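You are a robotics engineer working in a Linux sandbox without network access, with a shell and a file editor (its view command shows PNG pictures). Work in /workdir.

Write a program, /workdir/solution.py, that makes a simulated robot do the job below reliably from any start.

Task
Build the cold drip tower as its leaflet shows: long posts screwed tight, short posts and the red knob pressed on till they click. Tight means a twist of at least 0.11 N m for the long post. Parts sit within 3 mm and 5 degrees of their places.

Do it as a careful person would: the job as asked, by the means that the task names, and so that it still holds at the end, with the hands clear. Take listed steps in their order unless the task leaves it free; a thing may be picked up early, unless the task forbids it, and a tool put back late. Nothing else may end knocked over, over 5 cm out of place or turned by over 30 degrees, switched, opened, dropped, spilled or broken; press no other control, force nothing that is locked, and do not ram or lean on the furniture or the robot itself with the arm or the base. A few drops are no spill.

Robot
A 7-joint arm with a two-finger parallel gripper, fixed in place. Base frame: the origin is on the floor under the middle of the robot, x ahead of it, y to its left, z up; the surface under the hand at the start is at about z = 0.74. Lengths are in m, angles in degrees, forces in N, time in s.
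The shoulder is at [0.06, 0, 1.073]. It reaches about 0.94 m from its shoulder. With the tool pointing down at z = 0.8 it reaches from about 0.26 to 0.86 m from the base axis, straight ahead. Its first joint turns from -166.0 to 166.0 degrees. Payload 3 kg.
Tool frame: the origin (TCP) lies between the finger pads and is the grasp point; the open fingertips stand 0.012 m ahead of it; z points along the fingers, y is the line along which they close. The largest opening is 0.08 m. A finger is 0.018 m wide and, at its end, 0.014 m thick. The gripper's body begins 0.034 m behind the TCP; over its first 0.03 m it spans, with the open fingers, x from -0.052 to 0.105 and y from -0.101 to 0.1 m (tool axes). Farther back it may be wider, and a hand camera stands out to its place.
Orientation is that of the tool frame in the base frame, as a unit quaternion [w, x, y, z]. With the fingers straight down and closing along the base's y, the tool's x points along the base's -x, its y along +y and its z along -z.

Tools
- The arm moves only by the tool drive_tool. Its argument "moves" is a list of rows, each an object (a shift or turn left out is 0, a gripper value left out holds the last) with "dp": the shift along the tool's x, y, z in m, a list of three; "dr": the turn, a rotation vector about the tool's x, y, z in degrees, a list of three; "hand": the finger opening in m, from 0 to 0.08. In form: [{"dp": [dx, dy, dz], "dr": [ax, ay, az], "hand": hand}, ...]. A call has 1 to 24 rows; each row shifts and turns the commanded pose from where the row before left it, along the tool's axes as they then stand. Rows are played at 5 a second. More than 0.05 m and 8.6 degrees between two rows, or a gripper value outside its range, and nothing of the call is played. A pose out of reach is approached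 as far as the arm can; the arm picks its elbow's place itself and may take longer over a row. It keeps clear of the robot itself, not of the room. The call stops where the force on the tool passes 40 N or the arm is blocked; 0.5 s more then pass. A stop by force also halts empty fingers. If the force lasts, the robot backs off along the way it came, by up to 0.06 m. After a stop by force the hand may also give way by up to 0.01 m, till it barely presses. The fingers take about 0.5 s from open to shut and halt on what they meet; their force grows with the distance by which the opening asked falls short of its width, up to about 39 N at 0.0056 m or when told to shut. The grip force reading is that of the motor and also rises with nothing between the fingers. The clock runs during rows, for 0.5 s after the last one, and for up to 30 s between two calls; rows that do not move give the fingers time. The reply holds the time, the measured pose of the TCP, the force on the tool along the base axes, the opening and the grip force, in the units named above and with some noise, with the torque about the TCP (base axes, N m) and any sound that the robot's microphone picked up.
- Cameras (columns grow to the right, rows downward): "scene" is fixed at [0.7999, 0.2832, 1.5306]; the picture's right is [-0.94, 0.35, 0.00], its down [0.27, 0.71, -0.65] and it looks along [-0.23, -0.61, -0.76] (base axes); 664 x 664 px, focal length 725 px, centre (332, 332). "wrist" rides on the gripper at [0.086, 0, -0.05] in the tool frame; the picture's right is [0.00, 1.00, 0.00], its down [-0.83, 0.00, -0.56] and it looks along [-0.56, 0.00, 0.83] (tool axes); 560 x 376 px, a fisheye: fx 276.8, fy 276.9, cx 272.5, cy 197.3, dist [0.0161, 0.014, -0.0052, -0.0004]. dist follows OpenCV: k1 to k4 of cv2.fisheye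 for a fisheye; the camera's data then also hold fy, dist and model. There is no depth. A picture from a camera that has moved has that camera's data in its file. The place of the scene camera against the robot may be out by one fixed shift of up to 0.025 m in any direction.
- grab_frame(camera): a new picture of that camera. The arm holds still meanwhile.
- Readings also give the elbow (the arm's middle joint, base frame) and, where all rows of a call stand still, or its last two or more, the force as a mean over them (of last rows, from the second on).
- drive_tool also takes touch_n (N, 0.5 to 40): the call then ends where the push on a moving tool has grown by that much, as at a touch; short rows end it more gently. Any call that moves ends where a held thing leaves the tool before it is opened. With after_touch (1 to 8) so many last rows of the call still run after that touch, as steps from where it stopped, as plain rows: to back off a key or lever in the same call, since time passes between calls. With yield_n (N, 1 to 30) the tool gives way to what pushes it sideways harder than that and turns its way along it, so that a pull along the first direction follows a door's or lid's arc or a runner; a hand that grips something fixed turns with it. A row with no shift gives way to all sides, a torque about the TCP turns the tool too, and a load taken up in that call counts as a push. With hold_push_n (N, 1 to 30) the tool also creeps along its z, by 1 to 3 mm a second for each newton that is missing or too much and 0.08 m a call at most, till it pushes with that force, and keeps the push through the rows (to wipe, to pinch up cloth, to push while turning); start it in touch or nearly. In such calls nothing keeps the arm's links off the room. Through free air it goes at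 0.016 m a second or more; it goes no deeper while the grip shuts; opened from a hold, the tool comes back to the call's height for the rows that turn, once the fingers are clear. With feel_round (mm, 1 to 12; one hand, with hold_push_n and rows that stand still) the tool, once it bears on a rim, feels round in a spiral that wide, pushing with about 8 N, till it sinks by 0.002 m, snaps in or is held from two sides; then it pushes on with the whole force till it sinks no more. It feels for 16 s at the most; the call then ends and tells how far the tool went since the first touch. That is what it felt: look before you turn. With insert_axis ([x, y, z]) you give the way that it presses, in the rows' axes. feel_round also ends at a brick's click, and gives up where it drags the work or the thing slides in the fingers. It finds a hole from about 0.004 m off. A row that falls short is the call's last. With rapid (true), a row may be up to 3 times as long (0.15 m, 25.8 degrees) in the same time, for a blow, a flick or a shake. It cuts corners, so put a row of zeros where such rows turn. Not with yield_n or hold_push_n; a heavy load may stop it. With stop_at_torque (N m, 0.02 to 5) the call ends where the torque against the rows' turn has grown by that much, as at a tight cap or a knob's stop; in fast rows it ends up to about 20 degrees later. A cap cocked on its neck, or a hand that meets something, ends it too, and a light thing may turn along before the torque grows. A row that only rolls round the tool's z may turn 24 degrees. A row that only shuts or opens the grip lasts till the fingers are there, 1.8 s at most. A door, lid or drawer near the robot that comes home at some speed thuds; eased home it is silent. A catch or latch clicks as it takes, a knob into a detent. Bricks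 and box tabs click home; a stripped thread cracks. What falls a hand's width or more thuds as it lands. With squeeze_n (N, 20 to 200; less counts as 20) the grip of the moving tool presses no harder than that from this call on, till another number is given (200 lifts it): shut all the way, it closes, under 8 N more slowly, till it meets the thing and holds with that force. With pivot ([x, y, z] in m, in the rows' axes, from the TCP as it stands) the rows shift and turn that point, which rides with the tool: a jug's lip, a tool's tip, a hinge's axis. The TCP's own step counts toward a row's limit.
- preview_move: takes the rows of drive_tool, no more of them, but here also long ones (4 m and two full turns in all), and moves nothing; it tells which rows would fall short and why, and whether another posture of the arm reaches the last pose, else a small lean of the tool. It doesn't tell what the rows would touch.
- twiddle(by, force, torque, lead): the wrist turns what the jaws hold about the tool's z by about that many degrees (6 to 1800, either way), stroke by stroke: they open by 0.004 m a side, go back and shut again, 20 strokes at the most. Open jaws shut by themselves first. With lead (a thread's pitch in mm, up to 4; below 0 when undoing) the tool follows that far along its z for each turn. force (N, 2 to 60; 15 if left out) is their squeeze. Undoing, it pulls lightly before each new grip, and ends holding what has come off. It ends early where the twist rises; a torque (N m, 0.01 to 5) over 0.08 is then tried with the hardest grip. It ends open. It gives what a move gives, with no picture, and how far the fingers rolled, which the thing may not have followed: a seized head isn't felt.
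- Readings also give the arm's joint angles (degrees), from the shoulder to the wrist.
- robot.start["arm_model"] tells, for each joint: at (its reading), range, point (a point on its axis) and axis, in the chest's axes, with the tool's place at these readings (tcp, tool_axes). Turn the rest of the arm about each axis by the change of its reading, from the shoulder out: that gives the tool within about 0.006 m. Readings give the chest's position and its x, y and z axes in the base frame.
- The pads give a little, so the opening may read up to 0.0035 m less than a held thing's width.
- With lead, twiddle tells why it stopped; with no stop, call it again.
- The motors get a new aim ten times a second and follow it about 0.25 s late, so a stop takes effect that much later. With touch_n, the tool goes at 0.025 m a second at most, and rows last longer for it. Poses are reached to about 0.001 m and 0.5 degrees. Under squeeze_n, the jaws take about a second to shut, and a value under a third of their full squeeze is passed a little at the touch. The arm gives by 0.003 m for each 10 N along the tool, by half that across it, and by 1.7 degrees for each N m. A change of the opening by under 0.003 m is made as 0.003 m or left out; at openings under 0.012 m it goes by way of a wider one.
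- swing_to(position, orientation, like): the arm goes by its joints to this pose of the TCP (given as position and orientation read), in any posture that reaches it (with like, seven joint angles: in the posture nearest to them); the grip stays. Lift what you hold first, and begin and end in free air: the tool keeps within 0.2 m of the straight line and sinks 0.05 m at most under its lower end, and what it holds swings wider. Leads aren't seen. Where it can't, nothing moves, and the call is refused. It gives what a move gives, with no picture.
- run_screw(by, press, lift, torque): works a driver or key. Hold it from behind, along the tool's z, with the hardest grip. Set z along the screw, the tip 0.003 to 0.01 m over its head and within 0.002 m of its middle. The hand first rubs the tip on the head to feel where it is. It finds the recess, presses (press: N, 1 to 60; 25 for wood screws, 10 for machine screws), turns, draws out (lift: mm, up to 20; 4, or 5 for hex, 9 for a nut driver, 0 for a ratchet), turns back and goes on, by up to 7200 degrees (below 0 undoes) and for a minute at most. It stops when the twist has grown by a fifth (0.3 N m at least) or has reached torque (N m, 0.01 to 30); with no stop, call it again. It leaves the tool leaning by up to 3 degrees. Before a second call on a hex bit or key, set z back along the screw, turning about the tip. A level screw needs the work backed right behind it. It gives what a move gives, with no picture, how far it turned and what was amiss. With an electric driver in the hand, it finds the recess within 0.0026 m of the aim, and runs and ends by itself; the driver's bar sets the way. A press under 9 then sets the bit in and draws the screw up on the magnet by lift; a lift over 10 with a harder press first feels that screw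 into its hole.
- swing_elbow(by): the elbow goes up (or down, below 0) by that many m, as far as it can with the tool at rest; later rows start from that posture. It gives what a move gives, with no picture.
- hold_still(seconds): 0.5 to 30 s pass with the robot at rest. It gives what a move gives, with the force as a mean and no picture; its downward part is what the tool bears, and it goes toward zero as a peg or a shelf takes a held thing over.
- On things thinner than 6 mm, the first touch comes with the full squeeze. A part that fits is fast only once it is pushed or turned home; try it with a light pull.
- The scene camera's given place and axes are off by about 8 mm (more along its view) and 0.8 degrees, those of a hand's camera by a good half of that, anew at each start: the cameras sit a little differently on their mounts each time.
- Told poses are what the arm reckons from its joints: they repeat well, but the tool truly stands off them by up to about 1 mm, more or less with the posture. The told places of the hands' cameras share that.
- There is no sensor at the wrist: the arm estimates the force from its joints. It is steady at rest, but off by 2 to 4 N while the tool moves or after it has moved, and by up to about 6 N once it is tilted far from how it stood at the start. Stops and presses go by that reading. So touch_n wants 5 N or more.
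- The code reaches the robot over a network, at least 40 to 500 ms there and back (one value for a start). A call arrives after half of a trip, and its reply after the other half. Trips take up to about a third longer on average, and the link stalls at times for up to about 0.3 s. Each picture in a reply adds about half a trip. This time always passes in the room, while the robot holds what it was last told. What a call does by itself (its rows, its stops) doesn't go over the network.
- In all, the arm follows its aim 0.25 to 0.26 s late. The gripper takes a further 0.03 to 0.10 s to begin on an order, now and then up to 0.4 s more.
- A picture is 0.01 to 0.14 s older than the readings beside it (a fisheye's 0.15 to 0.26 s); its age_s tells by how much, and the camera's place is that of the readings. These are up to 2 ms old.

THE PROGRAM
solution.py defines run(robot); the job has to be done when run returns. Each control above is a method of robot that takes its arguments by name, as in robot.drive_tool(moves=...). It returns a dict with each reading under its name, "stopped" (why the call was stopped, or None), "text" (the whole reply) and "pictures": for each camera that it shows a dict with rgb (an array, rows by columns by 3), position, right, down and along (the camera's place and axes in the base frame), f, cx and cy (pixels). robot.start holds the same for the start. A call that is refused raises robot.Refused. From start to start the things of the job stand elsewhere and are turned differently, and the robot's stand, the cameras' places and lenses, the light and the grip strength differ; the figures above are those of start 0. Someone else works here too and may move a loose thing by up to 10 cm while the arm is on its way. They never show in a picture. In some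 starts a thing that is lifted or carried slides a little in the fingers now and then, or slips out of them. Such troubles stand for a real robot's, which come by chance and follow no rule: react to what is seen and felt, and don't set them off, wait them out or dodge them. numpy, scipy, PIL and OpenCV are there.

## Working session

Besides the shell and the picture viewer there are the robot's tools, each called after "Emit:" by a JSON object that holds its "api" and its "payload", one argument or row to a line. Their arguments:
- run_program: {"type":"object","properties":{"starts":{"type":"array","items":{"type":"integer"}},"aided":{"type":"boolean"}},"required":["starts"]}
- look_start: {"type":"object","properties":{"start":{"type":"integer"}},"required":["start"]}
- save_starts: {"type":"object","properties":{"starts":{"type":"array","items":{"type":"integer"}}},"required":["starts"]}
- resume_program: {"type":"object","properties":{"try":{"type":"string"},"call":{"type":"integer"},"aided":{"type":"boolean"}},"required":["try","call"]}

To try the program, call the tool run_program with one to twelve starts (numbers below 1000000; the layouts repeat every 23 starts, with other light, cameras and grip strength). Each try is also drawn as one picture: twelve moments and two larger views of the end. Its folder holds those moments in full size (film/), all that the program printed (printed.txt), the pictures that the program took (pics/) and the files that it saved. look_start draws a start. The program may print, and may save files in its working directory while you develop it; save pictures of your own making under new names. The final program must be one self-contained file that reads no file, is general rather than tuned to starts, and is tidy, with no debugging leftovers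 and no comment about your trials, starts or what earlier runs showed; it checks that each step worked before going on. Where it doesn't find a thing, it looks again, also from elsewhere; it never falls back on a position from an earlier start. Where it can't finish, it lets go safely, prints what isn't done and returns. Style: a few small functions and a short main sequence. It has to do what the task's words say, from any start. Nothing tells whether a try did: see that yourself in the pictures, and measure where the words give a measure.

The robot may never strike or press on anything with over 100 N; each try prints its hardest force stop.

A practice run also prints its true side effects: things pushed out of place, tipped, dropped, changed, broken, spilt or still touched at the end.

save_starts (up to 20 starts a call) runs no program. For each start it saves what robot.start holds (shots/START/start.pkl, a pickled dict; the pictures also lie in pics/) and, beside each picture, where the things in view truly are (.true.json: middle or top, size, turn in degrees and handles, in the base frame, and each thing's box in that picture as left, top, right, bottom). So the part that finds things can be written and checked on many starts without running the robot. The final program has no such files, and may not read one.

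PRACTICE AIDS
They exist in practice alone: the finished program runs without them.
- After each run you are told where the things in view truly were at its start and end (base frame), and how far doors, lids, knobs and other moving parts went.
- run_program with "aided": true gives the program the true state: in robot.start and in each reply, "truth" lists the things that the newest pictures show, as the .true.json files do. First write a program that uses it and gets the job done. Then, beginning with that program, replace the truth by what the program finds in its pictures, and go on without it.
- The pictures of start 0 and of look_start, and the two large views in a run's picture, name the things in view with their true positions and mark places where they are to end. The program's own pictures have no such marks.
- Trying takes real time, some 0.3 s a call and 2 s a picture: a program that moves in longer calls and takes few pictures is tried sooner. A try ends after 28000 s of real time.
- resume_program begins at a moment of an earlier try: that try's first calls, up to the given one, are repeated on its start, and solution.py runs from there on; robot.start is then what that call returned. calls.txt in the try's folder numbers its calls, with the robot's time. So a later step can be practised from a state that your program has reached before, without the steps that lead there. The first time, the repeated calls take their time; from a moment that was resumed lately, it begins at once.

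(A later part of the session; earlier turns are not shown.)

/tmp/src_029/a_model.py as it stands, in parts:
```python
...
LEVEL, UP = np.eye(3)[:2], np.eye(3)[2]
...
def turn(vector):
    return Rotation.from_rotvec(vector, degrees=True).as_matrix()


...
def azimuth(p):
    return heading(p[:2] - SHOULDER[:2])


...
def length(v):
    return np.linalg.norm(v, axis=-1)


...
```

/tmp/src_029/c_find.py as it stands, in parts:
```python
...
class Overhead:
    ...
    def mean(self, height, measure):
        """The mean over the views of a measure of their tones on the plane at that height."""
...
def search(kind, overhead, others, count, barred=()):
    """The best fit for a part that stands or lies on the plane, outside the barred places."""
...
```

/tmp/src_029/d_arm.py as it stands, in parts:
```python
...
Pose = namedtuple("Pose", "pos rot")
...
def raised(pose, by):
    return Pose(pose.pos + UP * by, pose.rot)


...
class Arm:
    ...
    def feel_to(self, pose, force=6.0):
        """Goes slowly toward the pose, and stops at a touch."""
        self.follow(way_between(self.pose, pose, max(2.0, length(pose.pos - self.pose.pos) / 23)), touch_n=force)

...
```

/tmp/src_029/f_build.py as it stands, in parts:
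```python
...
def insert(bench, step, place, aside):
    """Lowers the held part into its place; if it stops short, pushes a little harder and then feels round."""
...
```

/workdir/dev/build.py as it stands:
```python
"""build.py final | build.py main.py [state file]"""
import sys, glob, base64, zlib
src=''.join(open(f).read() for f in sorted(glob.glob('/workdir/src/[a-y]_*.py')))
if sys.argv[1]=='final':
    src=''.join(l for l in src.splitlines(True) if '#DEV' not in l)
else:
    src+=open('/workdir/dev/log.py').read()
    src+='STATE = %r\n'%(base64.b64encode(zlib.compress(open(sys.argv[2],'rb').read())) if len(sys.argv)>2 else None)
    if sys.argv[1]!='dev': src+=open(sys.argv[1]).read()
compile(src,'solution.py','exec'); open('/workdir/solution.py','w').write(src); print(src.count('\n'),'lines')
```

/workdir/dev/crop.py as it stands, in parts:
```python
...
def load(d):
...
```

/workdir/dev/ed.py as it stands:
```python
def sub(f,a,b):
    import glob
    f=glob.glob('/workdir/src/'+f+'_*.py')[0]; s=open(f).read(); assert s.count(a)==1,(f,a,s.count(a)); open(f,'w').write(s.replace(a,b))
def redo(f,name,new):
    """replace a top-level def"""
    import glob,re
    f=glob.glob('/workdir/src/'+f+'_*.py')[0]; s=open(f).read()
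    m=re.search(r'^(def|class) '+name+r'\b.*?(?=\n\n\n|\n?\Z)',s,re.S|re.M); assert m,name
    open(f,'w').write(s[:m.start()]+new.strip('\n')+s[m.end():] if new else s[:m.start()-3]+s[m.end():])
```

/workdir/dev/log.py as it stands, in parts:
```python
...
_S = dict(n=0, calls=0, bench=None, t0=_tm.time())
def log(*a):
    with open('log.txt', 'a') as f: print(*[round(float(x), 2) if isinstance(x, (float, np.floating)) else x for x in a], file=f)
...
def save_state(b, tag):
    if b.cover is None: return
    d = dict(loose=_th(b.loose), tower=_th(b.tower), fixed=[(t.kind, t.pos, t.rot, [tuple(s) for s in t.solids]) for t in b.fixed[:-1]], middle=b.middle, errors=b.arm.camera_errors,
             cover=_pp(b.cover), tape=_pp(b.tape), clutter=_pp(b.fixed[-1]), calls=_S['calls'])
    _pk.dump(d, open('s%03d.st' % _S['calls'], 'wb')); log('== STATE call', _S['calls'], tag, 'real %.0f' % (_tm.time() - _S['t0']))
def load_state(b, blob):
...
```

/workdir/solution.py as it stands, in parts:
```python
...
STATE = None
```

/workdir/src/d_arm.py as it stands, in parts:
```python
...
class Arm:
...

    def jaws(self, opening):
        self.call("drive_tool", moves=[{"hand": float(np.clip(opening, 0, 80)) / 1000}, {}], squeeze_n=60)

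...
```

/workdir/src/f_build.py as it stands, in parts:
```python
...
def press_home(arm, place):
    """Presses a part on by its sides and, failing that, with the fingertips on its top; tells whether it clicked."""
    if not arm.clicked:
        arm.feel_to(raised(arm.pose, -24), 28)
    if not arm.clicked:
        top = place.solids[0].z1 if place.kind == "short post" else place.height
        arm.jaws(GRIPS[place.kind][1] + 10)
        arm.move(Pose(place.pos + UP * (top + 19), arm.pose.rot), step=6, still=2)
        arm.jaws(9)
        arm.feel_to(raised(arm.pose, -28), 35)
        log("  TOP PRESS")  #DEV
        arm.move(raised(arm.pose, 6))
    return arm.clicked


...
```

Emit:
{"api": "run_program", "payload": {
  "starts": [230,233,234,235,237,248]
}}

```text
start 230: the program ran to its end; ended at 1084 s after 461 calls; force stops 0; side effects: none; picture: runs/029_start230/film.png
truly, at the start (base frame, m): drip tower base middle [0.671, -0.379, 0.758], turned -158.0 degrees; cork coaster middle [0.617, -0.2, 0.744], turned 122.0 degrees; glass carafe middle [0.845, -0.137, 0.77], turned 42.0 degrees; carafe collar middle [0.544, -0.128, 0.748], turned 129.0 degrees; large shelf middle [0.491, -0.478, 0.75], turned -124.0 degrees; amber grounds glass middle [0.644, -0.005, 0.768], turned -137.0 degrees; filter disc middle [0.881, -0.058, 0.761], turned -140.0 degrees; spreader dish middle [0.749, -0.262, 0.747], turned -50.0 degrees; small shelf middle [0.831, -0.301, 0.745], turned -135.0 degrees; blue water glass middle [0.736, -0.166, 0.768], turned -129.0 degrees; valve rod middle [0.324, -0.416, 0.781], turned -105.0 degrees; water glass lid middle [0.382, -0.567, 0.747], turned 8.0 degrees; long post middle [0.621, -0.538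, 0.799], turned 71.0 degrees; long post middle [0.594, -0.578, 0.799], turned 49.0 degrees; long post middle [0.539, -0.619, 0.799], turned 23.0 degrees; long post middle [0.465, -0.632, 0.799], turned 49.0 degrees
truly, at the end (base frame, m): drip tower base middle [0.67, -0.38, 0.758], turned -158.0 degrees; cork coaster middle [0.669, -0.379, 0.766], turned 113.0 degrees; glass carafe middle [0.668, -0.379, 0.8], turned 19.0 degrees; large shelf middle [0.671, -0.38, 0.878], turned -68.0 degrees; amber grounds glass middle [0.67, -0.38, 0.885], turned -176.0 degrees; spreader dish middle [0.67, -0.38, 0.915], turned -73.0 degrees; small shelf middle [0.671, -0.38, 0.946], turned 112.0 degrees; blue water glass middle [0.672, -0.38, 0.963], turned -151.0 degrees; water glass lid middle [0.672, -0.38, 0.992], turned 30.0 degrees; long post middle [0.736, -0.408, 0.822], turned 108.0 degrees; long post middle [0.641, -0.446, 0.822], turned 10.0 degrees; long post middle [0.603, -0.351, 0.822], turned 51.0 degrees; long post middle [0.698, -0.313, 0.822], turned 94.0 degrees; short post middle [0.689, -0.337, 0.916], turned 140.0 degrees; short post middle [0.652, -0.423, 0.916], turned -33.0 degrees; short post middle [0.628, -0.362, 0.916], turned -6.0 degrees
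The tower is built.

start 233: the program ran to its end; ended at 1099 s after 425 calls; force stops 0; side effects: none; picture: runs/029_start233/film.png
truly, at the start (base frame, m): drip tower base middle [0.674, 0.191, 0.758], turned 14.0 degrees; cork coaster middle [0.622, 0.364, 0.744], turned -102.0 degrees; glass carafe middle [0.503, 0.151, 0.77], turned -118.0 degrees; carafe collar middle [0.417, 0.349, 0.748], turned 90.0 degrees; large shelf middle [0.652, -0.01, 0.75], turned 7.0 degrees; amber grounds glass middle [0.627, 0.498, 0.768], turned 21.0 degrees; filter disc middle [0.58, 0.583, 0.761], turned 136.0 degrees; spreader dish middle [0.523, 0.29, 0.747], turned -166.0 degrees; small shelf middle [0.734, 0.368, 0.745], turned -95.0 degrees; blue water glass middle [0.535, 0.382, 0.768], turned 24.0 degrees; valve rod middle [0.569, -0.123, 0.781], turned -100.0 degrees; water glass lid middle [0.751, -0.131, 0.747], turned -96.0 degrees; long post middle [0.799, 0.056, 0.799], turned 77.0 degrees; long post middle [0.799, 0.014, 0.799], turned 109.0 degrees; long post middle [0.864, 0.039, 0.799], turned 126.0 degrees; long post middle [0.782, -0.052, 0.799], turned 70.0 degrees
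truly, at the end (base frame, m): drip tower base middle [0.674, 0.192, 0.758], turned 14.0 degrees; cork coaster middle [0.674, 0.191, 0.766], turned -163.0 degrees; glass carafe middle [0.674, 0.191, 0.8], turned -74.0 degrees; carafe collar middle [0.674, 0.191, 0.831], turned 90.0 degrees; large shelf middle [0.675, 0.191, 0.878], turned -76.0 degrees; amber grounds glass middle [0.675, 0.19, 0.885], turned -10.0 degrees; spreader dish middle [0.674, 0.191, 0.915], turned 148.0 degrees; small shelf middle [0.675, 0.192, 0.946], turned 14.0 degrees; blue water glass middle [0.676, 0.192, 0.963], turned 24.0 degrees; water glass lid middle [0.677, 0.192, 0.992], turned -67.0 degrees; long post middle [0.637, 0.13, 0.822], turned 112.0 degrees; long post middle [0.612, 0.228, 0.822], turned 103.0 degrees; long post middle [0.736, 0.155, 0.822], turned 142.0 degrees; long post middle [0.711, 0.254, 0.822], turned 105.0 degrees; short post middle [0.635, 0.215, 0.916], turned -178.0 degrees; short post middle [0.699, 0.231, 0.916], turned -159.0 degrees
The tower is built.

start 234: the program ran to its end; ended at 1006 s after 429 calls; force stops 0; side effects: none; picture: runs/029_start234/film.png
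truly, at the start (base frame, m): drip tower base middle [0.714, 0.15, 0.758], turned -167.0 degrees; cork coaster middle [0.421, 0.29, 0.744], turned 64.0 degrees; glass carafe middle [0.466, 0.182, 0.77], turned 39.0 degrees; carafe collar middle [0.442, 0.384, 0.748], turned -32.0 degrees; large shelf middle [0.637, -0.023, 0.75], turned -81.0 degrees; amber grounds glass middle [0.578, 0.253, 0.768], turned -79.0 degrees; filter disc middle [0.551, 0.164, 0.761], turned 152.0 degrees; spreader dish middle [0.701, 0.496, 0.747], turned 63.0 degrees; small shelf middle [0.677, 0.347, 0.745], turned 102.0 degrees; blue water glass middle [0.569, 0.462, 0.768], turned -8.0 degrees; valve rod middle [0.676, -0.155, 0.781], turned -112.0 degrees; water glass lid middle [0.672, -0.262, 0.747], turned 143.0 degrees; long post middle [0.795, 0.036, 0.799], turned 113.0 degrees; long post middle [0.827, -0.017, 0.799], turned 86.0 degrees; long post middle [0.83, -0.092, 0.799], turned 79.0 degrees; long post middle [0.758, -0.206, 0.799], turned 56.0 degrees
truly, at the end (base frame, m): drip tower base middle [0.713, 0.151, 0.758], turned -167.0 degrees; cork coaster middle [0.713, 0.15, 0.766], turned 32.0 degrees; glass carafe middle [0.713, 0.152, 0.8], turned 21.0 degrees; large shelf middle [0.714, 0.15, 0.878], turned -167.0 degrees; amber grounds glass middle [0.714, 0.15, 0.885], turned -126.0 degrees; spreader dish middle [0.714, 0.15, 0.915], turned 47.0 degrees; small shelf middle [0.715, 0.15, 0.946], turned 103.0 degrees; blue water glass middle [0.716, 0.151, 0.963], turned -55.0 degrees; water glass lid middle [0.716, 0.151, 0.992], turned -174.0 degrees; long post middle [0.675, 0.089, 0.822], turned 137.0 degrees; long post middle [0.652, 0.189, 0.822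], turned 78.0 degrees; long post middle [0.774, 0.112, 0.822], turned 101.0 degrees; long post middle [0.751, 0.212, 0.822], turned 88.0 degrees; short post middle [0.674, 0.175, 0.916], turned -12.0 degrees; short post middle [0.739, 0.19, 0.916], turned 116.0 degrees; short post middle [0.689, 0.111, 0.916], turned 97.0 degrees
The tower is built.

start 235: the program ran to its end; ended at 1346 s after 541 calls; force stops 0; side effects: none; picture: runs/029_start235/film.png
truly, at the start (base frame, m): drip tower base middle [0.65, 0.213, 0.758], turned -79.0 degrees; cork coaster middle [0.661, 0.615, 0.744], turned 160.0 degrees; glass carafe middle [0.681, 0.489, 0.77], turned -125.0 degrees; carafe collar middle [0.493, 0.412, 0.748], turned -5.0 degrees; large shelf middle [0.715, 0.023, 0.75], turned -85.0 degrees; amber grounds glass middle [0.526, 0.611, 0.768], turned 101.0 degrees; filter disc middle [0.794, 0.236, 0.761], turned -39.0 degrees; spreader dish middle [0.45, 0.322, 0.747], turned -42.0 degrees; small shelf middle [0.789, 0.425, 0.745], turned -167.0 degrees; blue water glass middle [0.594, 0.366, 0.768], turned -5.0 degrees; valve rod middle [0.737, -0.141, 0.781], turned -102.0 degrees; water glass lid middle [0.491, 0.154, 0.747], turned 102.0 degrees; long post middle [0.864, 0.066, 0.799], turned 84.0 degrees; long post middle [0.82, 0.123, 0.799], turned 58.0 degrees; long post middle [0.875, -0.029, 0.799], turned 86.0 degrees; long post middle [0.843, -0.075, 0.799], turned 83.0 degrees
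truly, at the end (base frame, m): drip tower base middle [0.65, 0.213, 0.758], turned -79.0 degrees; cork coaster middle [0.651, 0.213, 0.766], turned -116.0 degrees; glass carafe middle [0.65, 0.213, 0.8], turned -145.0 degrees; large shelf middle [0.651, 0.214, 0.878], turned -79.0 degrees; amber grounds glass middle [0.651, 0.213, 0.885], turned 67.0 degrees; spreader dish middle [0.651, 0.214, 0.915], turned -61.0 degrees; small shelf middle [0.651, 0.213, 0.946], turned 11.0 degrees; blue water glass middle [0.652, 0.213, 0.963], turned 125.0 degrees; water glass lid middle [0.652, 0.213, 0.992], turned 111.0 degrees; long post middle [0.59, 0.254, 0.822], turned 56.0 degrees; long post middle [0.609, 0.154, 0.822], turned 115.0 degrees; long post middle [0.691, 0.273, 0.822], turned 118.0 degrees; short post middle [0.689, 0.187, 0.916], turned 108.0 degrees; short post middle [0.677, 0.252, 0.916], turned 95.0 degrees; short post middle [0.612, 0.24, 0.916], turned 5.0 degrees; short post middle [0.625, 0.175, 0.916], turned 87.0 degrees
A mishap: a part has slipped from the fingers.
The tower is built.

start 237: the program ran to its end; ended at 1104 s after 453 calls; force stops 0; side effects: none; picture: runs/029_start237/film.png
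truly, at the start (base frame, m): drip tower base middle [0.636, 0.171, 0.758], turned -77.0 degrees; cork coaster middle [0.476, 0.433, 0.744], turned -91.0 degrees; glass carafe middle [0.77, 0.26, 0.77], turned -20.0 degrees; carafe collar middle [0.395, 0.483, 0.748], turned -139.0 degrees; large shelf middle [0.632, -0.033, 0.75], turned -95.0 degrees; amber grounds glass middle [0.628, 0.322, 0.768], turned -114.0 degrees; filter disc middle [0.456, 0.265, 0.761], turned -18.0 degrees; spreader dish middle [0.774, 0.518, 0.747], turned 84.0 degrees; small shelf middle [0.74, 0.387, 0.745], turned 65.0 degrees; blue water glass middle [0.563, 0.433, 0.768], turned -22.0 degrees; valve rod middle [0.599, -0.151, 0.781], turned -110.0 degrees; water glass lid middle [0.85, -0.148, 0.747], turned 156.0 degrees; long post middle [0.767, 0.108, 0.799], turned 67.0 degrees; long post middle [0.839, 0.033, 0.799], turned 92.0 degrees; long post middle [0.806, -0.045, 0.799], turned 121.0 degrees; long post middle [0.724, -0.187, 0.799], turned 78.0 degrees
truly, at the end (base frame, m): drip tower base middle [0.636, 0.17, 0.758], turned -77.0 degrees; cork coaster middle [0.636, 0.17, 0.766], turned -168.0 degrees; glass carafe middle [0.635, 0.169, 0.8], turned 8.0 degrees; large shelf middle [0.637, 0.171, 0.878], turned -77.0 degrees; amber grounds glass middle [0.636, 0.17, 0.885], turned 5.0 degrees; spreader dish middle [0.636, 0.171, 0.915], turned -99.0 degrees; small shelf middle [0.637, 0.172, 0.946], turned 103.0 degrees; blue water glass middle [0.637, 0.173, 0.963], turned -23.0 degrees; water glass lid middle [0.638, 0.173, 0.992], turned -174.0 degrees; long post middle [0.575, 0.209, 0.822], turned 66.0 degrees; long post middle [0.598, 0.109, 0.822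], turned 135.0 degrees; long post middle [0.674, 0.232, 0.822], turned 125.0 degrees; short post middle [0.612, 0.132, 0.916], turned 81.0 degrees; short post middle [0.597, 0.196, 0.916], turned -20.0 degrees; short post middle [0.661, 0.211, 0.916], turned 96.0 degrees; valve knob middle [0.638, 0.173, 1.01], turned -136.0 degrees
The tower is built.

start 248: the program ran to its end; ended at 1355 s after 478 calls; force stops 0; side effects: none; picture: runs/029_start248/film.png
truly, at the start (base frame, m): drip tower base middle [0.669, -0.064, 0.758], turned -166.0 degrees; cork coaster middle [0.422, -0.037, 0.744], turned 122.0 degrees; glass carafe middle [0.421, 0.181, 0.77], turned 136.0 degrees; carafe collar middle [0.53, 0.092, 0.748], turned -91.0 degrees; large shelf middle [0.646, -0.258, 0.75], turned -60.0 degrees; amber grounds glass middle [0.568, 0.199, 0.768], turned -71.0 degrees; filter disc middle [0.615, 0.31, 0.761], turned 80.0 degrees; spreader dish middle [0.536, 0.348, 0.747], turned 54.0 degrees; small shelf middle [0.72, 0.311, 0.745], turned 170.0 degrees; blue water glass middle [0.758, 0.124, 0.768], turned 124.0 degrees; valve rod middle [0.659, -0.385, 0.781], turned -103.0 degrees; water glass lid middle [0.629, -0.523, 0.747], turned -2.0 degrees; long post middle [0.792, -0.235, 0.799], turned 97.0 degrees; long post middle [0.826, -0.298, 0.799], turned 66.0 degrees; long post middle [0.83, -0.358, 0.799], turned 103.0 degrees; long post middle [0.889, -0.328, 0.799], turned 98.0 degrees
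truly, at the end (base frame, m): drip tower base middle [0.669, -0.064, 0.758], turned -165.0 degrees; cork coaster middle [0.668, -0.064, 0.766], turned 153.0 degrees; glass carafe middle [0.668, -0.064, 0.8], turned 106.0 degrees; large shelf middle [0.67, -0.065, 0.878], turned -75.0 degrees; amber grounds glass middle [0.67, -0.066, 0.885], turned -102.0 degrees; spreader dish middle [0.67, -0.066, 0.915], turned 9.0 degrees; small shelf middle [0.671, -0.065, 0.946], turned 105.0 degrees; blue water glass middle [0.671, -0.066, 0.963], turned 108.0 degrees; water glass lid middle [0.672, -0.066, 0.992], turned 27.0 degrees; long post middle [0.706, -0.002, 0.822], turned 150.0 degrees; long post middle [0.607, -0.028, 0.822], turned 132.0 degrees; long post middle [0.632, -0.127, 0.822], turned -120.0 degrees; long post middle [0.731, -0.101, 0.822], turned -45.0 degrees; short post middle [0.694, -0.025, 0.916], turned 139.0 degrees; short post middle [0.63, -0.041, 0.916], turned 45.0 degrees; short post middle [0.71, -0.089, 0.916], turned -106.0 degrees
The tower is built.
```

```bash
cd /workdir; for r in 248 234; do awk '/== STATE/{k=$5" "$6; on=(k ~ /large shelf|small shelf|blue|rod|lid|knob/)} on && /STATE|bring|  grip|SLID|tower|carrier|down|placed|rod top|shut/' runs/029_start$r/log.txt | cut -c1-110 | tr '\n' '|' | sed 's/== STATE call/\n/g; s/  */ /g'; echo; done; ls runs/029_start248 | grep -v "^v\|^s[0-9]"; python -c "
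import json,glob
f=sorted(glob.glob('/workdir/shots/*/pics/*.true.json'))[0]; print(json.load(open(f))[0] if isinstance(json.load(open(f)),list) else str(json.load(open(f)))[:600])"
```

```text
 214 large shelf real 791| shut 0.63 [ 0.6 0.5 -0.2]|bring [ -9.8 628.4 880.9 23.5 -0.1 -0.2] 29.74| grip 0.56 0.55 0.56 [-0.6 0.2 0.3]| tower 0.65 [0.1 0.1] 0.01| down [0. 0.2 0.7]| tower 0.63 [ 0.5 -0.1] -0.01| placed 0.67 [-0.1 -0.1 0.3] 0.19|
 362 small shelf real 1167| shut 0.63 [ 0. 1.2 -0.1]|bring [ -3.3 602.9 955.5 18.2 -0.1 0.5] 20.19| grip 0.62 0.62 0.61 [-0.4 -0.2 -0.1]| tower 0.69 [-0.3 0.2] -0.19| down [-0.4 0.5 0.5]| tower 0.59 [-0.3 0.2] -0.25| placed 0.61 [-0.1 -0. 0.2] 0.16|
 381 blue glass real 1217| shut 0.28 [-0.8 0.9 -0.1]|bring [ -6.1 612.7 982.7 30.7 -0.2 -0.2] 21.78| grip 0.35 0.35 0.36 [-0.4 -0.2 0.7]| tower 0.52 [-0.2 0.1] -0.12| down [0.8 0. 1. ]| tower 0.51 [0.1 0. ] 0.05| placed 0.42 [ 0.6 -0.2 0.5] 0.22|
 399 rod real 1264| shut 0.34 [ 0.5 -0.4 -0. ]|bring [ -6. 612.9 1005.3 47.4 -0.2 -0.3] 42.16| grip 0.58 0.58 0.69 [-0.1 0.1 0.9]| tower 0.55 [-0.2 -0.2] 0.08| carrier 0.47 [ 0.8 -0.2]| down [-0.6 -0.5 0.6]| tower 0.51 [ 0.3 -0. ] 0.13| placed 0.86 [-0.2 -0. 0. ] 0.21|
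 418 lid real 1323| shut 0.54 [-0.2 -0.3 -0. ]|bring [ -6.1 613.7 1004.8 38. -0.1 0.2] 29.72| grip 0.44 0.44 0.42 [0. 0.1 0.1]| tower 0.54 [ 0.2 -0. ] -0.18| carrier 0.44 [0.2 0. ]| rod top 0.52 0.52 [0.4 0.4 0. ]| down [ 0.2 -0. 0.4]| tower 0.54 [-0.3 -0.2] -0.03| placed 0.67 [-0.1 -0.5 0.1] 0.19|
 437 knob real 1384| shut 0.59 [-1.4 -0. 0.3]|bring [-15.5 430.5 755.8 95.8 1.3 12.1] 36.25| grip 0.71 0.71 0.57 [-0.2 0. 0.3]| down [ 0.1 -0.1 0. ]| shut 0.74 [-0.6 -0. -0. ]|bring [ -6.2 613.7 1015.9 50. -0.2 0.3] 4.81| grip 0.71 0.71 0.71 [ 0.1 -0.2 -0. ]| tower 0.55 [-0. -0.] 0.36| carrier 0.49 [-0.1 0.1]| rod top 0.48 0.47 [0.8 0.6 0. ]| down [1.5 0.1 2.2]| tower 0.55 [ 1.1 -0.1] 0.78| placed 0.61 [0.9 0.3 0.1] 0.06|

 169 large shelf real 640| shut 0.71 [-0. 0.2 -0.1]|bring [ 9.3 671.9 881.7 3.7 0. 0.2] 30.83| grip 0.57 0.56 0.6 [ 0.9 -0.1 0.2]| tower 0.71 [ 0.6 -0.6] -0.02| down [0.1 0.3 0.2]| tower 0.67 [ 0.1 -0.2] -0.08| placed 0.68 [ 0.1 0.1 -0.2] 0.1|
 334 small shelf real 951| shut 0.73 [-0. 0.1 0.1]|bring [ 13. 639.5 955.6 89.7 0.2 0. ] 20.1| grip 0.63 0.63 0.64 [-0.2 0.3 -0. ]| tower 0.63 [-0.5 0.2] 0.02| down [-0.2 0.5 0.2]| tower 0.66 [-0.2 0.1] 0.0| placed 0.7 [-0. 0.3 -0.4] 0.17|
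 352 blue glass real 982| shut 0.46 [-0.5 0. -0.1]|bring [ 12.9 670.4 983.4 27. 0.1 0.1] 18.03| grip 0.42 0.42 0.39 [ 0.1 -0.3 0.4]| tower 0.58 [0.2 0.1] 0.12| down [0.6 0.4 0.4]| tower 0.53 [ 0.1 -0. ] 0.12| placed 0.46 [ 1.1 0.3 -0. ] 0.21|
 371 rod real 1025| shut 0.35 [ 1.4 0.1 -0. ]|bring [ 13.1 671.8 1005.5 45.9 -0.3 0.2] 42.41| grip 0.52 0.52 0.58 [ 0.1 -0. 0.5]| tower 0.59 [-0.5 -0.6] -0.26| carrier 0.51 [1.2 0.6]| down [0.2 0.1 0.4]| tower 0.52 [0.3 0.3] -0.17| placed 0.78 [-0.5 -0.1 -0. ] 0.21|
 390 lid real 1086| shut 0.58 [ 0.4 -0.3 0. ]|bring [ 13. 672.3 1004.7 51.7 0.4 0.1] 29.53| grip 0.52 0.52 0.49 [-0.1 0.1 -0.9]| tower 0.62 [-0.1 0.1] 0.06| carrier 0.51 [0. 0.]| rod top 0.49 0.49 [-0. 0.2 0. ]| down [ 0.3 0.3 -0.5]| tower 0.61 [0.1 0.2] -0.01| placed 0.66 [-0.9 -0. -0.1] 0.28|
 409 knob real 1134| shut 0.73 [-0.3 -0.6 0. ]|bring [ 13. 671.5 1016. 41.1 -0.2 -0.1] 4.91| grip 0.72 0.72 0.49 [ 0. 0.1 -0.1]| tower 0.54 [-0.2 -0.3] 0.3| carrier 0.47 [0. 0.]| rod top 0.42 0.42 [-0.1 1.1 -0. ]| down [0.8 0.6 2.2]| tower 0.51 [ 0.9 -0. ] 0.19| placed 0.69 [0.8 0.6 0. ] 0.06|
calls.txt
film
film.png
full.txt
log.txt
pics
printed.txt
solution.py
{'time_s': 0.0, 'things': [{'name': 'drip tower base', 'centre': [0.671, -0.379, 0.758], 'size': [0.14, 0.14, 0.036], 'yaw': -158.0, 'tilt': 0, 'foot_top_z': [0.74, 0.776], 'box': [173, 266, 312, 378]}, {'name': 'cork coaster', 'centre': [0.617, -0.199, 0.744], 'size': [0.055, 0.055, 0.008], 'yaw': 122.0, 'tilt': 0, 'foot_top_z': [0.74, 0.748], 'box': [302, 390, 345, 429]}, {'name': 'glass carafe', 'centre': [0.845, -0.137, 0.77], 'size': [0.054, 0.054, 0.06], 'yaw': 42.0, 'tilt': 0, 'foot_top_z': [0.74, 0.8], 'box': [129, 471, 183, 533]}, {'name': 'carafe collar', 'centre': [0.544, -0.128, 0.
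```

```bash
cd /workdir/dev; cat > bias.py <<'E'
from common import *
import re
from collections import defaultdict
S=defaultdict(list)
for d in sys.argv[1:]:
    st=pickle.load(open(sorted(glob.glob(d+'/s*.st'))[-1],'rb')); R=turn(UP*azimuth(st['tower'][0][1]))[:2,:2]
    for blk in open(d+'/log.txt').read().split('== STATE call')[1:]:
        kind=re.match(r' \d+ ([a-z ]+) real',blk)[1]
        if '  placed' not in blk: continue
        blk=blk[blk.rfind('\nbring'):]
        v=lambda k:[np.array(x.split(),float)[:2]@R for x in re.findall(r'\n  '+k+r'[^\[]*\[([^\]]*)\]',blk)]
        if v('down') and len(v('tower'))>1: S[kind].append(np.r_[v('tower')[0],v('down')[-1],v('tower')[1],v('placed')[0]])
print('kind: tower@aim, down, tower@after, placed (radial, tangential)')
for k,x in S.items(): print(f'{k:12s}',len(x),np.mean(x,0).round(1),np.std(x,0).round(1))
E
python bias.py ../runs/029* ../runs/023*
```

```text
kind: tower@aim, down, tower@after, placed (radial, tangential)
coaster      12 [ 0.   0.2  0.7  0.1 -0.2 -0.1  0.6  0.2] [0.5 0.3 0.3 0.3 0.3 0.3 0.3 0.2]
carafe       12 [ 0.   0.   0.2 -0.  -0.1 -0.  -0.2 -0.1] [0.2 0.2 0.3 0.4 0.2 0.1 0.5 0.6]
collar       12 [-0.   0.   0.4  0.2  0.1 -0.2  0.1  0. ] [0.2 0.2 0.4 0.2 0.1 0.2 0.3 0.2]
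long post    47 [ 0.   0.3 -0.1 -0.1 -0.2 -0.3 -0.1  0.1] [0.5 0.6 0.5 0.5 0.4 0.4 0.3 0.5]
large shelf  11 [ 0.3 -0.4  0.1  0.1  0.2  0.1  0.  -0. ] [0.4 0.4 0.3 0.2 0.3 0.3 0.1 0.1]
amber glass  11 [-0.  -0.1  0.3  0.2  0.1 -0.1  0.4  0.2] [0.2 0.2 0.4 0.3 0.3 0.1 0.3 0.3]
filter       11 [-0.1  0.   0.3  0.2  0.  -0.1 -0.5 -0.6] [0.3 0.1 0.3 0.4 0.2 0.1 0.5 0.4]
spreader     11 [ 0.   0.1  0.3  0.1  0.  -0.2  0.1  0.2] [0.1 0.2 0.4 0.4 0.2 0.2 0.3 0.4]
short post   44 [ 0.1  0.1  0.   0.   0.1 -0.1 -0.  -0. ] [0.2 0.3 0.3 0.4 0.2 0.3 0.3 0.2]
small shelf  11 [ 0.1  0.1  0.2  0.2  0.2  0.   0.  -0.1] [0.3 0.3 0.3 0.2 0.3 0.3 0.1 0.2]
blue glass   11 [ 0.  -0.   0.2 -0.1  0.1 -0.2  0.5 -0.1] [0.1 0.1 0.5 0.5 0.1 0.2 0.4 0.3]
rod          11 [-0.2  0.  -0.2 -0.1  0.1 -0.1 -0.2  0.1] [0.2 0.4 0.4 0.4 0.2 0.4 0.4 0.2]
lid          11 [ 0.   0.   0.1  0.1  0.   0.1 -0.5 -0.1] [0.2 0.2 0.6 0.5 0.1 0.2 0.7 0.5]
knob         11 [-0.  -0.1  1.   0.6  0.3 -0.1  1.2  0.8] [0.2 0.1 0.5 0.4 0.4 0.2 0.7 0.5]
```

```bash
cd /workdir/dev; cat > press.py <<'E'
from common import *
import re
for d in sys.argv[1:]:
    L=[l for l in open(d+'/log.txt').read().splitlines() if l.startswith('    #')]
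    P=lambda l:np.array(re.search(r'\} \[([^\]]*)\]',l)[1].split(),float); F=lambda l:np.array(eval(re.search(r'F (\[[^\]]*\])',l)[1]))
    out=[]
    for a,b,c in zip(L,L[1:],L[2:]):
        if "'touch_n': 28" in b:
            R=turn(UP*azimuth(P(a))); out.append(np.r_[(P(b)-P(a))@R,F(b)@R,(P(c)-P(a))@R])
    print(d[-12:],'posts',np.mean(out[:-1],0).round(1),'knob',out[-1].round(1))
E
python press.py ../runs/029* ../runs/023*[0-79]; tail -22 ../runs/029_start248/log.txt | cut -c1-250
```

```text
029_start230 posts [ 0.6  0.1 -1.2 -0.4  0.7  4.4  0.1 -0.5 -2. ] knob [ 0.3 -0.3 -1.9 -0.2  0.6  6.5 -0.6 -0.5 -2.9]
029_start233 posts [ 0.2  0.2 -1.2 -1.7 -0.1  3.2  0.   0.2 -1.7] knob [ 0.9 -0.1 -1.3 -1.   1.1  3.4  0.1  0.1 -2.5]
029_start234 posts [ 0.2  0.3 -1.3 -2.1  1.3  2.9 -0.1  0.3 -2. ] knob [ 0.7  0.3 -2.3 -0.7  0.7  2.4 -0.   0.3 -3.4]
029_start235 posts [ 0.5  0.4 -1.3 -0.8  1.   3.9 -0.3  0.2 -1.9] knob [ 0.3 -0.  -2.4  1.1  0.2  5.4 -0.7 -0.3 -3.5]
029_start237 posts [ 0.1  0.1 -1.4 -1.1 -0.3  3.4 -0.3  0.2 -2. ] knob [-0.   0.9 -1.7  0.4  1.7  2.9 -1.  -0.1 -2.8]
029_start248 posts [ 0.8 -0.  -1.5 -1.9  0.2  3.4  0.3  0.  -2.1] knob [ 0.7 -0.  -2.  -1.3 -0.   2.4 -0.4 -0.1 -2.9]
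s/023_start1 posts [ 0.6 -0.3 -1.1 -1.2 -1.1  0.5 -0.1  0.2 -1.3] knob [ 0.9 -0.1 -1.2 -0.2  1.2  4.5 -0.3  0.1 -2.4]
023_start102 posts [ 0.4 -0.3 -1.2 -1.5  0.3  1.3 -0.1 -0.2 -1.7] knob [ 0.7  0.6 -1.8 -2.2 -1.4  2.2 -0.3 -0.6 -2.3]
/023_start12 posts [ 0.3  0.  -1.6 -2.8  0.6  4.   0.  -0.  -2. ] knob [ 0.1  0.1 -1.5 -0.3  0.2  4.2 -0.7  0.2 -2.5]
s/023_start6 posts [ 0.1  0.5 -1.3 -1.7 -0.2  1.6 -0.3  0.3 -1.7] knob [ 1.3  0.7 -1.2  0.4 -1.3  2.8  0.2  0.2 -2.2]
s/023_start9 posts [ 0.4  0.3 -1.1 -0.4 -0.6  2.2 -0.3 -0.2 -1.7] knob [ 1.  -0.4 -1.5 -0.3 -2.   1.3  0.1 -0.7 -2.6]
    #460 t1317 drive {'moves': 7, 'touch_n': 7} [ 475.1 -116.7  754.9] F [0.9, -0.2, 1.2] w 42.9  
    view 128
  at [ 0.2 -1.  -0.1] 0.71 [-0.5  0.3 -0. ]
    #462 t1319 drive {'moves': 2} [ 475.1 -116.6  754.9] F [0.9, -0.2, 1.2] w 21.1  
    view 129
  shut 0.74 [-0.6 -0.  -0. ]
bring [  -6.2  613.7 1015.9   50.    -0.2    0.3] 4.81
    #466 t1329 swing {'by': 0.3} [ 669.8  -66.  1067. ] F [-1.9, 2.1, 1.1] w 21.1  
    view 130
  grip 0.71 0.71 0.71 [ 0.1 -0.2 -0. ]
  tower 0.55 [-0. -0.] 0.36
  carrier 0.49 [-0.1  0.1]
  rod top 0.48 0.47 [0.8 0.6 0. ]
    #470 t1338 drive {'moves': 13, 'touch_n': 6} [ 671.5  -65.6 1018.1] F [0.0, 1.4, 1.5] w 21.1  stopped in row 11: the force on the tool changed by as much as was asked; the commanded pose now lies on the row's line, as far along as the tool got
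  down [1.5 0.1 2.2]
    #471 t1341 drive {'moves': 13, 'touch_n': 28} [ 672.2  -65.7 1016.1] F [-1.3, 0.1, 2.4] w 21.1 SNAP stopped in row 11: the force on the tool changed by as much as was asked; the commanded pose now lies on the row's line, as far along as the tool 
    #472 t1343 drive {'moves': 2} [ 671.1  -65.7 1015.2] F [-2.5, -0.2, 0.3] w 33.1  
    view 131
  tower 0.55 [ 1.1 -0.1] 0.78
  placed 0.61 [0.9 0.3 0.1] 0.06
== STATE call 475 end real 1482
    #477 t1353 swing {'by': 0.3} [ 427.6  -48.9 1079.7] F [-2.2, 0.0, 0.9] w 33.1  
```

```bash
cd /workdir && python - <<'E'
import sys; sys.path.insert(0,'dev')
from ed import *
sub('d','''    def jaws(self, opening):''','''    def press(self, force):
        """Pushes straight down. The joints give outward under that load, so the aim leans toward the robot."""
        way = turn(UP * azimuth(self.pose.pos)) @ [-5, 0, -26]
        self.feel_to(Pose(self.pose.pos + way, self.pose.rot), force)

    def jaws(self, opening):''')
sub('f','''        arm.feel_to(raised(arm.pose, -24), 28)
''','''        arm.press(28)
''')
sub('f','''        arm.feel_to(raised(arm.pose, -28), 35)
''','''        arm.press(35)
''')
E
cat > dev/m25.py <<'E'
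_run = run
def run(robot):
    grab = robot.grab_frame; T = {}
    class R:
        def __getattr__(s, k): return getattr(robot, k)
        def grab_frame(s, **k):
            r = grab(**k)
            for t in r.get('truth', []): T[t['name']] = t
            return r
    keep = save_state
    def ss(b, tag):
        keep(b, tag)
        if len(b.tower) > 8 and 'truth' in robot.start:
            R().grab_frame(camera='scene'); _S['calls'] += 1
            c = np.array(T['drip tower base']['centre']) * 1000; A = turn(UP * azimuth(c))
            log('TRUE before', tag, 'base', c[:2], 'belief', ((b.tower[0].pos - c) @ A)[:2], ' '.join('%s%s%s' % (''.join(w[:3] for w in k.split()[-2:]), ((np.array(t['centre']) * 1000 - c) @ A)[:2].round(), t['tilt'] or '') for k, t in T.items() if 'post' not in k and 'base' not in k and length(np.array(t['centre'][:2]) * 1000 - c[:2]) < 20))
    globals()['save_state'] = ss
    _run(R())
E
python dev/build.py dev/m25.py
```

```text
1843 lines
```

Emit:
{"api": "run_program", "payload": {
  "starts": [251,252,248,234],
  "aided": true
}}

```text
start 251: the program ran to its end; ended at 1224 s after 503 calls; force stops 0; side effects: none; picture: runs/030_start251/film.png
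truly, at the start (base frame, m): drip tower base middle [0.616, -0.066, 0.758], turned -78.0 degrees; cork coaster middle [0.448, 0.07, 0.744], turned 40.0 degrees; glass carafe middle [0.466, -0.109, 0.77], turned -33.0 degrees; carafe collar middle [0.619, 0.29, 0.748], turned 162.0 degrees; large shelf middle [0.661, -0.269, 0.75], turned -90.0 degrees; amber grounds glass middle [0.589, 0.071, 0.768], turned 160.0 degrees; filter disc middle [0.493, -0.025, 0.761], turned 113.0 degrees; spreader dish middle [0.491, 0.179, 0.747], turned 54.0 degrees; small shelf middle [0.701, 0.193, 0.745], turned 0.0 degrees; blue water glass middle [0.755, -0.045, 0.768], turned 89.0 degrees; valve rod middle [0.594, -0.39, 0.781], turned -117.0 degrees; water glass lid middle [0.713, -0.487, 0.747], turned 170.0 degrees; long post middle [0.819, -0.223, 0.799], turned 108.0 degrees; long post middle [0.766, -0.236, 0.799], turned 92.0 degrees; long post middle [0.877, -0.251, 0.799], turned 117.0 degrees; long post middle [0.784, -0.368, 0.799], turned 79.0 degrees
truly, at the end (base frame, m): drip tower base middle [0.615, -0.066, 0.758], turned -78.0 degrees; cork coaster middle [0.615, -0.066, 0.766], turned 22.0 degrees; glass carafe middle [0.614, -0.066, 0.8], turned -66.0 degrees; large shelf middle [0.615, -0.066, 0.878], turned -78.0 degrees; amber grounds glass middle [0.615, -0.067, 0.885], turned -98.0 degrees; spreader dish middle [0.616, -0.066, 0.915], turned 7.0 degrees; small shelf middle [0.615, -0.066, 0.946], turned -78.0 degrees; blue water glass middle [0.615, -0.066, 0.963], turned 86.0 degrees; water glass lid middle [0.614, -0.067, 0.992], turned -150.0 degrees; long post middle [0.555, -0.027, 0.822], turned 119.0 degrees; long post middle [0.654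, -0.005, 0.822], turned 113.0 degrees; long post middle [0.676, -0.105, 0.822], turned -134.0 degrees; long post middle [0.576, -0.126, 0.822], turned 112.0 degrees; short post middle [0.641, -0.027, 0.916], turned 93.0 degrees; short post middle [0.655, -0.091, 0.916], turned 73.0 degrees; short post middle [0.576, -0.041, 0.916], turned -101.0 degrees
The tower is built.

start 252: the program ran to its end; ended at 1016 s after 428 calls; force stops 0; side effects: none; picture: runs/030_start252/film.png
truly, at the start (base frame, m): drip tower base middle [0.665, 0.1, 0.758], turned -91.0 degrees; cork coaster middle [0.558, 0.539, 0.744], turned 88.0 degrees; glass carafe middle [0.453, 0.232, 0.77], turned 109.0 degrees; carafe collar middle [0.453, 0.448, 0.748], turned -53.0 degrees; large shelf middle [0.642, -0.067, 0.75], turned 75.0 degrees; amber grounds glass middle [0.364, 0.387, 0.768], turned 64.0 degrees; filter disc middle [0.559, 0.385, 0.761], turned -155.0 degrees; spreader dish middle [0.697, 0.378, 0.747], turned -50.0 degrees; small shelf middle [0.736, 0.259, 0.745], turned -75.0 degrees; blue water glass middle [0.603, 0.246, 0.768], turned 100.0 degrees; valve rod middle [0.575, -0.191, 0.781], turned -84.0 degrees; water glass lid middle [0.84, -0.232, 0.747], turned 23.0 degrees; long post middle [0.799, -0.021, 0.799], turned 117.0 degrees; long post middle [0.813, -0.075, 0.799], turned 57.0 degrees; long post middle [0.713, -0.186, 0.799], turned 103.0 degrees; long post middle [0.782, -0.161, 0.799], turned 64.0 degrees
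truly, at the end (base frame, m): drip tower base middle [0.664, 0.1, 0.758], turned -91.0 degrees; cork coaster middle [0.665, 0.099, 0.766], turned 57.0 degrees; glass carafe middle [0.665, 0.099, 0.8], turned 93.0 degrees; large shelf middle [0.664, 0.1, 0.878], turned 89.0 degrees; amber grounds glass middle [0.664, 0.099, 0.885], turned 17.0 degrees; spreader dish middle [0.665, 0.099, 0.915], turned -67.0 degrees; small shelf middle [0.665, 0.1, 0.946], turned 179.0 degrees; blue water glass middle [0.665, 0.101, 0.963], turned -155.0 degrees; water glass lid middle [0.664, 0.101, 0.992], turned 52.0 degrees; long post middle [0.612, 0.05, 0.822], turned 44.0 degrees; long post middle [0.716, 0.15, 0.822], turned -32.0 degrees; long post middle [0.614, 0.152, 0.822], turned 98.0 degrees; short post middle [0.698, 0.132, 0.916], turned 122.0 degrees; short post middle [0.631, 0.068, 0.916], turned 73.0 degrees; short post middle [0.632, 0.134, 0.916], turned -11.0 degrees; valve knob middle [0.665, 0.101, 1.01], turned -172.0 degrees
The tower is built.

start 248: the program ran to its end; ended at 1378 s after 491 calls; force stops 0; side effects: none; picture: runs/030_start248/film.png
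truly, at the start (base frame, m): drip tower base middle [0.669, -0.064, 0.758], turned -166.0 degrees; cork coaster middle [0.422, -0.037, 0.744], turned 122.0 degrees; glass carafe middle [0.421, 0.181, 0.77], turned 136.0 degrees; carafe collar middle [0.53, 0.092, 0.748], turned -91.0 degrees; large shelf middle [0.646, -0.258, 0.75], turned -60.0 degrees; amber grounds glass middle [0.568, 0.199, 0.768], turned -71.0 degrees; filter disc middle [0.615, 0.31, 0.761], turned 80.0 degrees; spreader dish middle [0.536, 0.348, 0.747], turned 54.0 degrees; small shelf middle [0.72, 0.311, 0.745], turned 170.0 degrees; blue water glass middle [0.758, 0.124, 0.768], turned 124.0 degrees; valve rod middle [0.659, -0.385, 0.781], turned -103.0 degrees; water glass lid middle [0.629, -0.523, 0.747], turned -2.0 degrees; long post middle [0.792, -0.235, 0.799], turned 97.0 degrees; long post middle [0.826, -0.298, 0.799], turned 66.0 degrees; long post middle [0.83, -0.358, 0.799], turned 103.0 degrees; long post middle [0.889, -0.328, 0.799], turned 98.0 degrees
truly, at the end (base frame, m): drip tower base middle [0.669, -0.064, 0.758], turned -166.0 degrees; cork coaster middle [0.669, -0.065, 0.766], turned 152.0 degrees; glass carafe middle [0.667, -0.065, 0.8], turned 106.0 degrees; large shelf middle [0.668, -0.065, 0.878], turned -76.0 degrees; amber grounds glass middle [0.668, -0.066, 0.885], turned -102.0 degrees; spreader dish middle [0.669, -0.065, 0.915], turned 8.0 degrees; small shelf middle [0.669, -0.066, 0.946], turned 104.0 degrees; blue water glass middle [0.669, -0.066, 0.963], turned 108.0 degrees; water glass lid middle [0.669, -0.066, 0.992], turned 28.0 degrees; long post middle [0.706, -0.002, 0.822], turned 148.0 degrees; long post middle [0.607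, -0.027, 0.822], turned 131.0 degrees; long post middle [0.632, -0.126, 0.822], turned -123.0 degrees; long post middle [0.731, -0.101, 0.822], turned -44.0 degrees; short post middle [0.628, -0.041, 0.916], turned 47.0 degrees; short post middle [0.692, -0.025, 0.916], turned 134.0 degrees; short post middle [0.708, -0.089, 0.916], turned -106.0 degrees
The tower is built.

start 234: the program ran to its end; ended at 1063 s after 469 calls; force stops 1, the hardest at 56 N; side effects: none; picture: runs/030_start234/film.png
truly, at the start (base frame, m): drip tower base middle [0.714, 0.15, 0.758], turned -167.0 degrees; cork coaster middle [0.421, 0.29, 0.744], turned 64.0 degrees; glass carafe middle [0.466, 0.182, 0.77], turned 39.0 degrees; carafe collar middle [0.442, 0.384, 0.748], turned -32.0 degrees; large shelf middle [0.637, -0.023, 0.75], turned -81.0 degrees; amber grounds glass middle [0.578, 0.253, 0.768], turned -79.0 degrees; filter disc middle [0.551, 0.164, 0.761], turned 152.0 degrees; spreader dish middle [0.701, 0.496, 0.747], turned 63.0 degrees; small shelf middle [0.677, 0.347, 0.745], turned 102.0 degrees; blue water glass middle [0.569, 0.462, 0.768], turned -8.0 degrees; valve rod middle [0.676, -0.155, 0.781], turned -112.0 degrees; water glass lid middle [0.672, -0.262, 0.747], turned 143.0 degrees; long post middle [0.795, 0.036, 0.799], turned 113.0 degrees; long post middle [0.827, -0.017, 0.799], turned 86.0 degrees; long post middle [0.83, -0.092, 0.799], turned 79.0 degrees; long post middle [0.758, -0.206, 0.799], turned 56.0 degrees
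truly, at the end (base frame, m): drip tower base middle [0.713, 0.151, 0.758], turned -167.0 degrees; cork coaster middle [0.713, 0.15, 0.766], turned 32.0 degrees; glass carafe middle [0.713, 0.15, 0.8], turned 22.0 degrees; large shelf middle [0.712, 0.15, 0.878], turned -167.0 degrees; amber grounds glass middle [0.712, 0.15, 0.885], turned -127.0 degrees; spreader dish middle [0.712, 0.15, 0.915], turned 46.0 degrees; small shelf middle [0.712, 0.149, 0.946], turned 103.0 degrees; blue water glass middle [0.713, 0.15, 0.963], turned -10.0 degrees; water glass lid middle [0.712, 0.149, 0.992], turned -113.0 degrees; long post middle [0.652, 0.189, 0.822], turned 102.0 degrees; long post middle [0.674, 0.09, 0.822], turned 108.0 degrees; long post middle [0.751, 0.212, 0.822], turned 88.0 degrees; short post middle [0.687, 0.11, 0.916], turned 116.0 degrees; short post middle [0.737, 0.189, 0.916], turned 128.0 degrees; short post middle [0.673, 0.175, 0.916], turned 9.0 degrees; valve knob middle [0.712, 0.15, 1.01], turned -121.0 degrees
A mishap: a part has slipped from the fingers.
The tower is built.
```

```bash
cd /workdir; for r in runs/030*; do echo == $r; grep TRUE $r/log.txt | sed -E 's/TRUE before //; s/\.//g; s/\[ +/[/g; s/ +/ /g; s/-0([] ])/0\1/g' | awk 'NR==1||NR==4||NR==8||NR>=10' | sed -E '$!s/(corcoa|glacar|carcol|fildis|grogla|sprdis)\[[^]]*\][0-9]* ?//g'; done; cd dev; python press.py ../runs/030*
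```

```text
== runs/030_start234
amber glass base [713 151] belief [-04 -06] larshe[0 -1]
short post base [713 151] belief [-08 -09] larshe[0 -1] 
small shelf base [713 151] belief [-14 -14] larshe[-1 -1] 
rod base [713 151] belief [-16 -17] larshe[-1 -1] smashe[-1 -2] watgla[0 -2]
lid base [713 151] belief [-16 -18] larshe[-1 -1] smashe[-1 -2] watgla[0 -1] valrod[0 -1]
lid base [713 151] belief [-16 -18] larshe[-1 -1] smashe[-1 -2] watgla[0 -1] valrod[0 -1]
knob base [713 151] belief [-12 -22] larshe[-1 -1] smashe[-1 -2] watgla[-1 -1] valrod[-1 -1] glalid[-1 -2]
end base [713 151] belief [-16 -2 ] corcoa[0 -1] glacar[0 -1] carcol[0 -1] larshe[-1 -1] grogla[-1 -1] fildis[-1 -1] sprdis[-1 -1] smashe[-1 -2] watgla[0 -1] valrod[-1 -1] glalid[-1 -2]
== runs/030_start248
amber glass base [669 -64] belief [06 04] larshe[1 -1]
short post base [669 -64] belief [-04 0 ] larshe[0 -1] 
small shelf base [669 -64] belief [-02 -06] larshe[-1 -1] 
rod base [669 -64] belief [-04 -12] larshe[-1 -1] smashe[-1 -2] watgla[-1 -2]
lid base [669 -64] belief [-06 -1 ] larshe[-1 -1] smashe[-1 -2] watgla[0 -1] valrod[0 -1]
knob base [669 -64] belief [-04 -1 ] larshe[-1 -1] smashe[-1 -2] watgla[0 -2] valrod[1 -2] glalid[0 -2]
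end base [669 -64] belief [-02 -12] corcoa[0 -1] glacar[-2 -1] carcol[-1 -2] larshe[-1 -1] grogla[-1 -2] fildis[0 -3] sprdis[0 -1] smashe[0 -2] watgla[0 -2] valrod[0 -2] glalid[0 -2] valkno[0 -2]
== runs/030_start251
amber glass base [615 -66] belief [05 01] larshe[0 0]
short post base [615 -66] belief [06 02] larshe[0 0] 
small shelf base [615 -66] belief [05 02] larshe[0 0] 
rod base [615 -66] belief [04 02] larshe[0 0] smashe[0 0] watgla[0 0]
lid base [615 -66] belief [04 01] larshe[0 0] smashe[0 0] watgla[0 0] valrod[1 0]
knob base [615 -66] belief [05 02] larshe[0 0] smashe[0 0] watgla[0 0] valrod[1 0] glalid[0 1]
end base [615 -66] belief [03 01] corcoa[0 0] glacar[-1 0] carcol[0 0] larshe[0 0] grogla[0 -1] fildis[0 -2] sprdis[1 0] smashe[0 0] watgla[0 0] valrod[0 0] glalid[-1 -1] valkno[0 0]
== runs/030_start252
amber glass base [664 100] belief [0 -04] larshe[1 0]
short post base [664 100] belief [02 -08] larshe[1 -1] 
small shelf base [664 100] belief [-03 06] larshe[0 0] 
rod base [664 100] belief [-05 -05] larshe[0 0] smashe[0 -1] watgla[1 0]
lid base [664 100] belief [-05 01] larshe[0 0] smashe[0 0] watgla[1 1] valrod[1 1]
knob base [664 100] belief [-02 0 ] larshe[0 0] smashe[1 0] watgla[1 0] valrod[1 1] glalid[1 0]
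end base [664 100] belief [-03 0 ] corcoa[1 -1] glacar[1 -1] carcol[1 -2] larshe[0 0] grogla[0 -1] fildis[1 -2] sprdis[1 -1] smashe[1 0] watgla[1 1] valrod[1 1] glalid[0 1]
030_start234 posts [-1.  -0.  -5.5 -0.6  0.3  4.8 -1.  -0.3 -5.9] knob [-1.1 -0.4 -2.3 -1.1  1.2  2.4 -0.9 -0.4 -3.3]
030_start248 posts [-0.4  0.2 -1.5 -1.2  1.2  1.7 -0.1  0.  -1.6] knob [-0.9  0.3 -2.8 -0.1  0.2  3.1 -1.   0.3 -3.6]
030_start251 posts [-0.1  0.  -1.3 -1.5  0.8 -1.  -0.2  0.1 -1.4] knob [-0.9 -0.9 -2.1 -0.9  0.7  0.2 -1.  -0.8 -3.1]
030_start252 posts [-0.2 -0.  -1.2 -1.1  0.3  0.5 -0.2  0.1 -1.5] knob [-0.9  0.5 -1.4 -0.6 -1.1  3.7 -0.6  0.5 -2.4]
```

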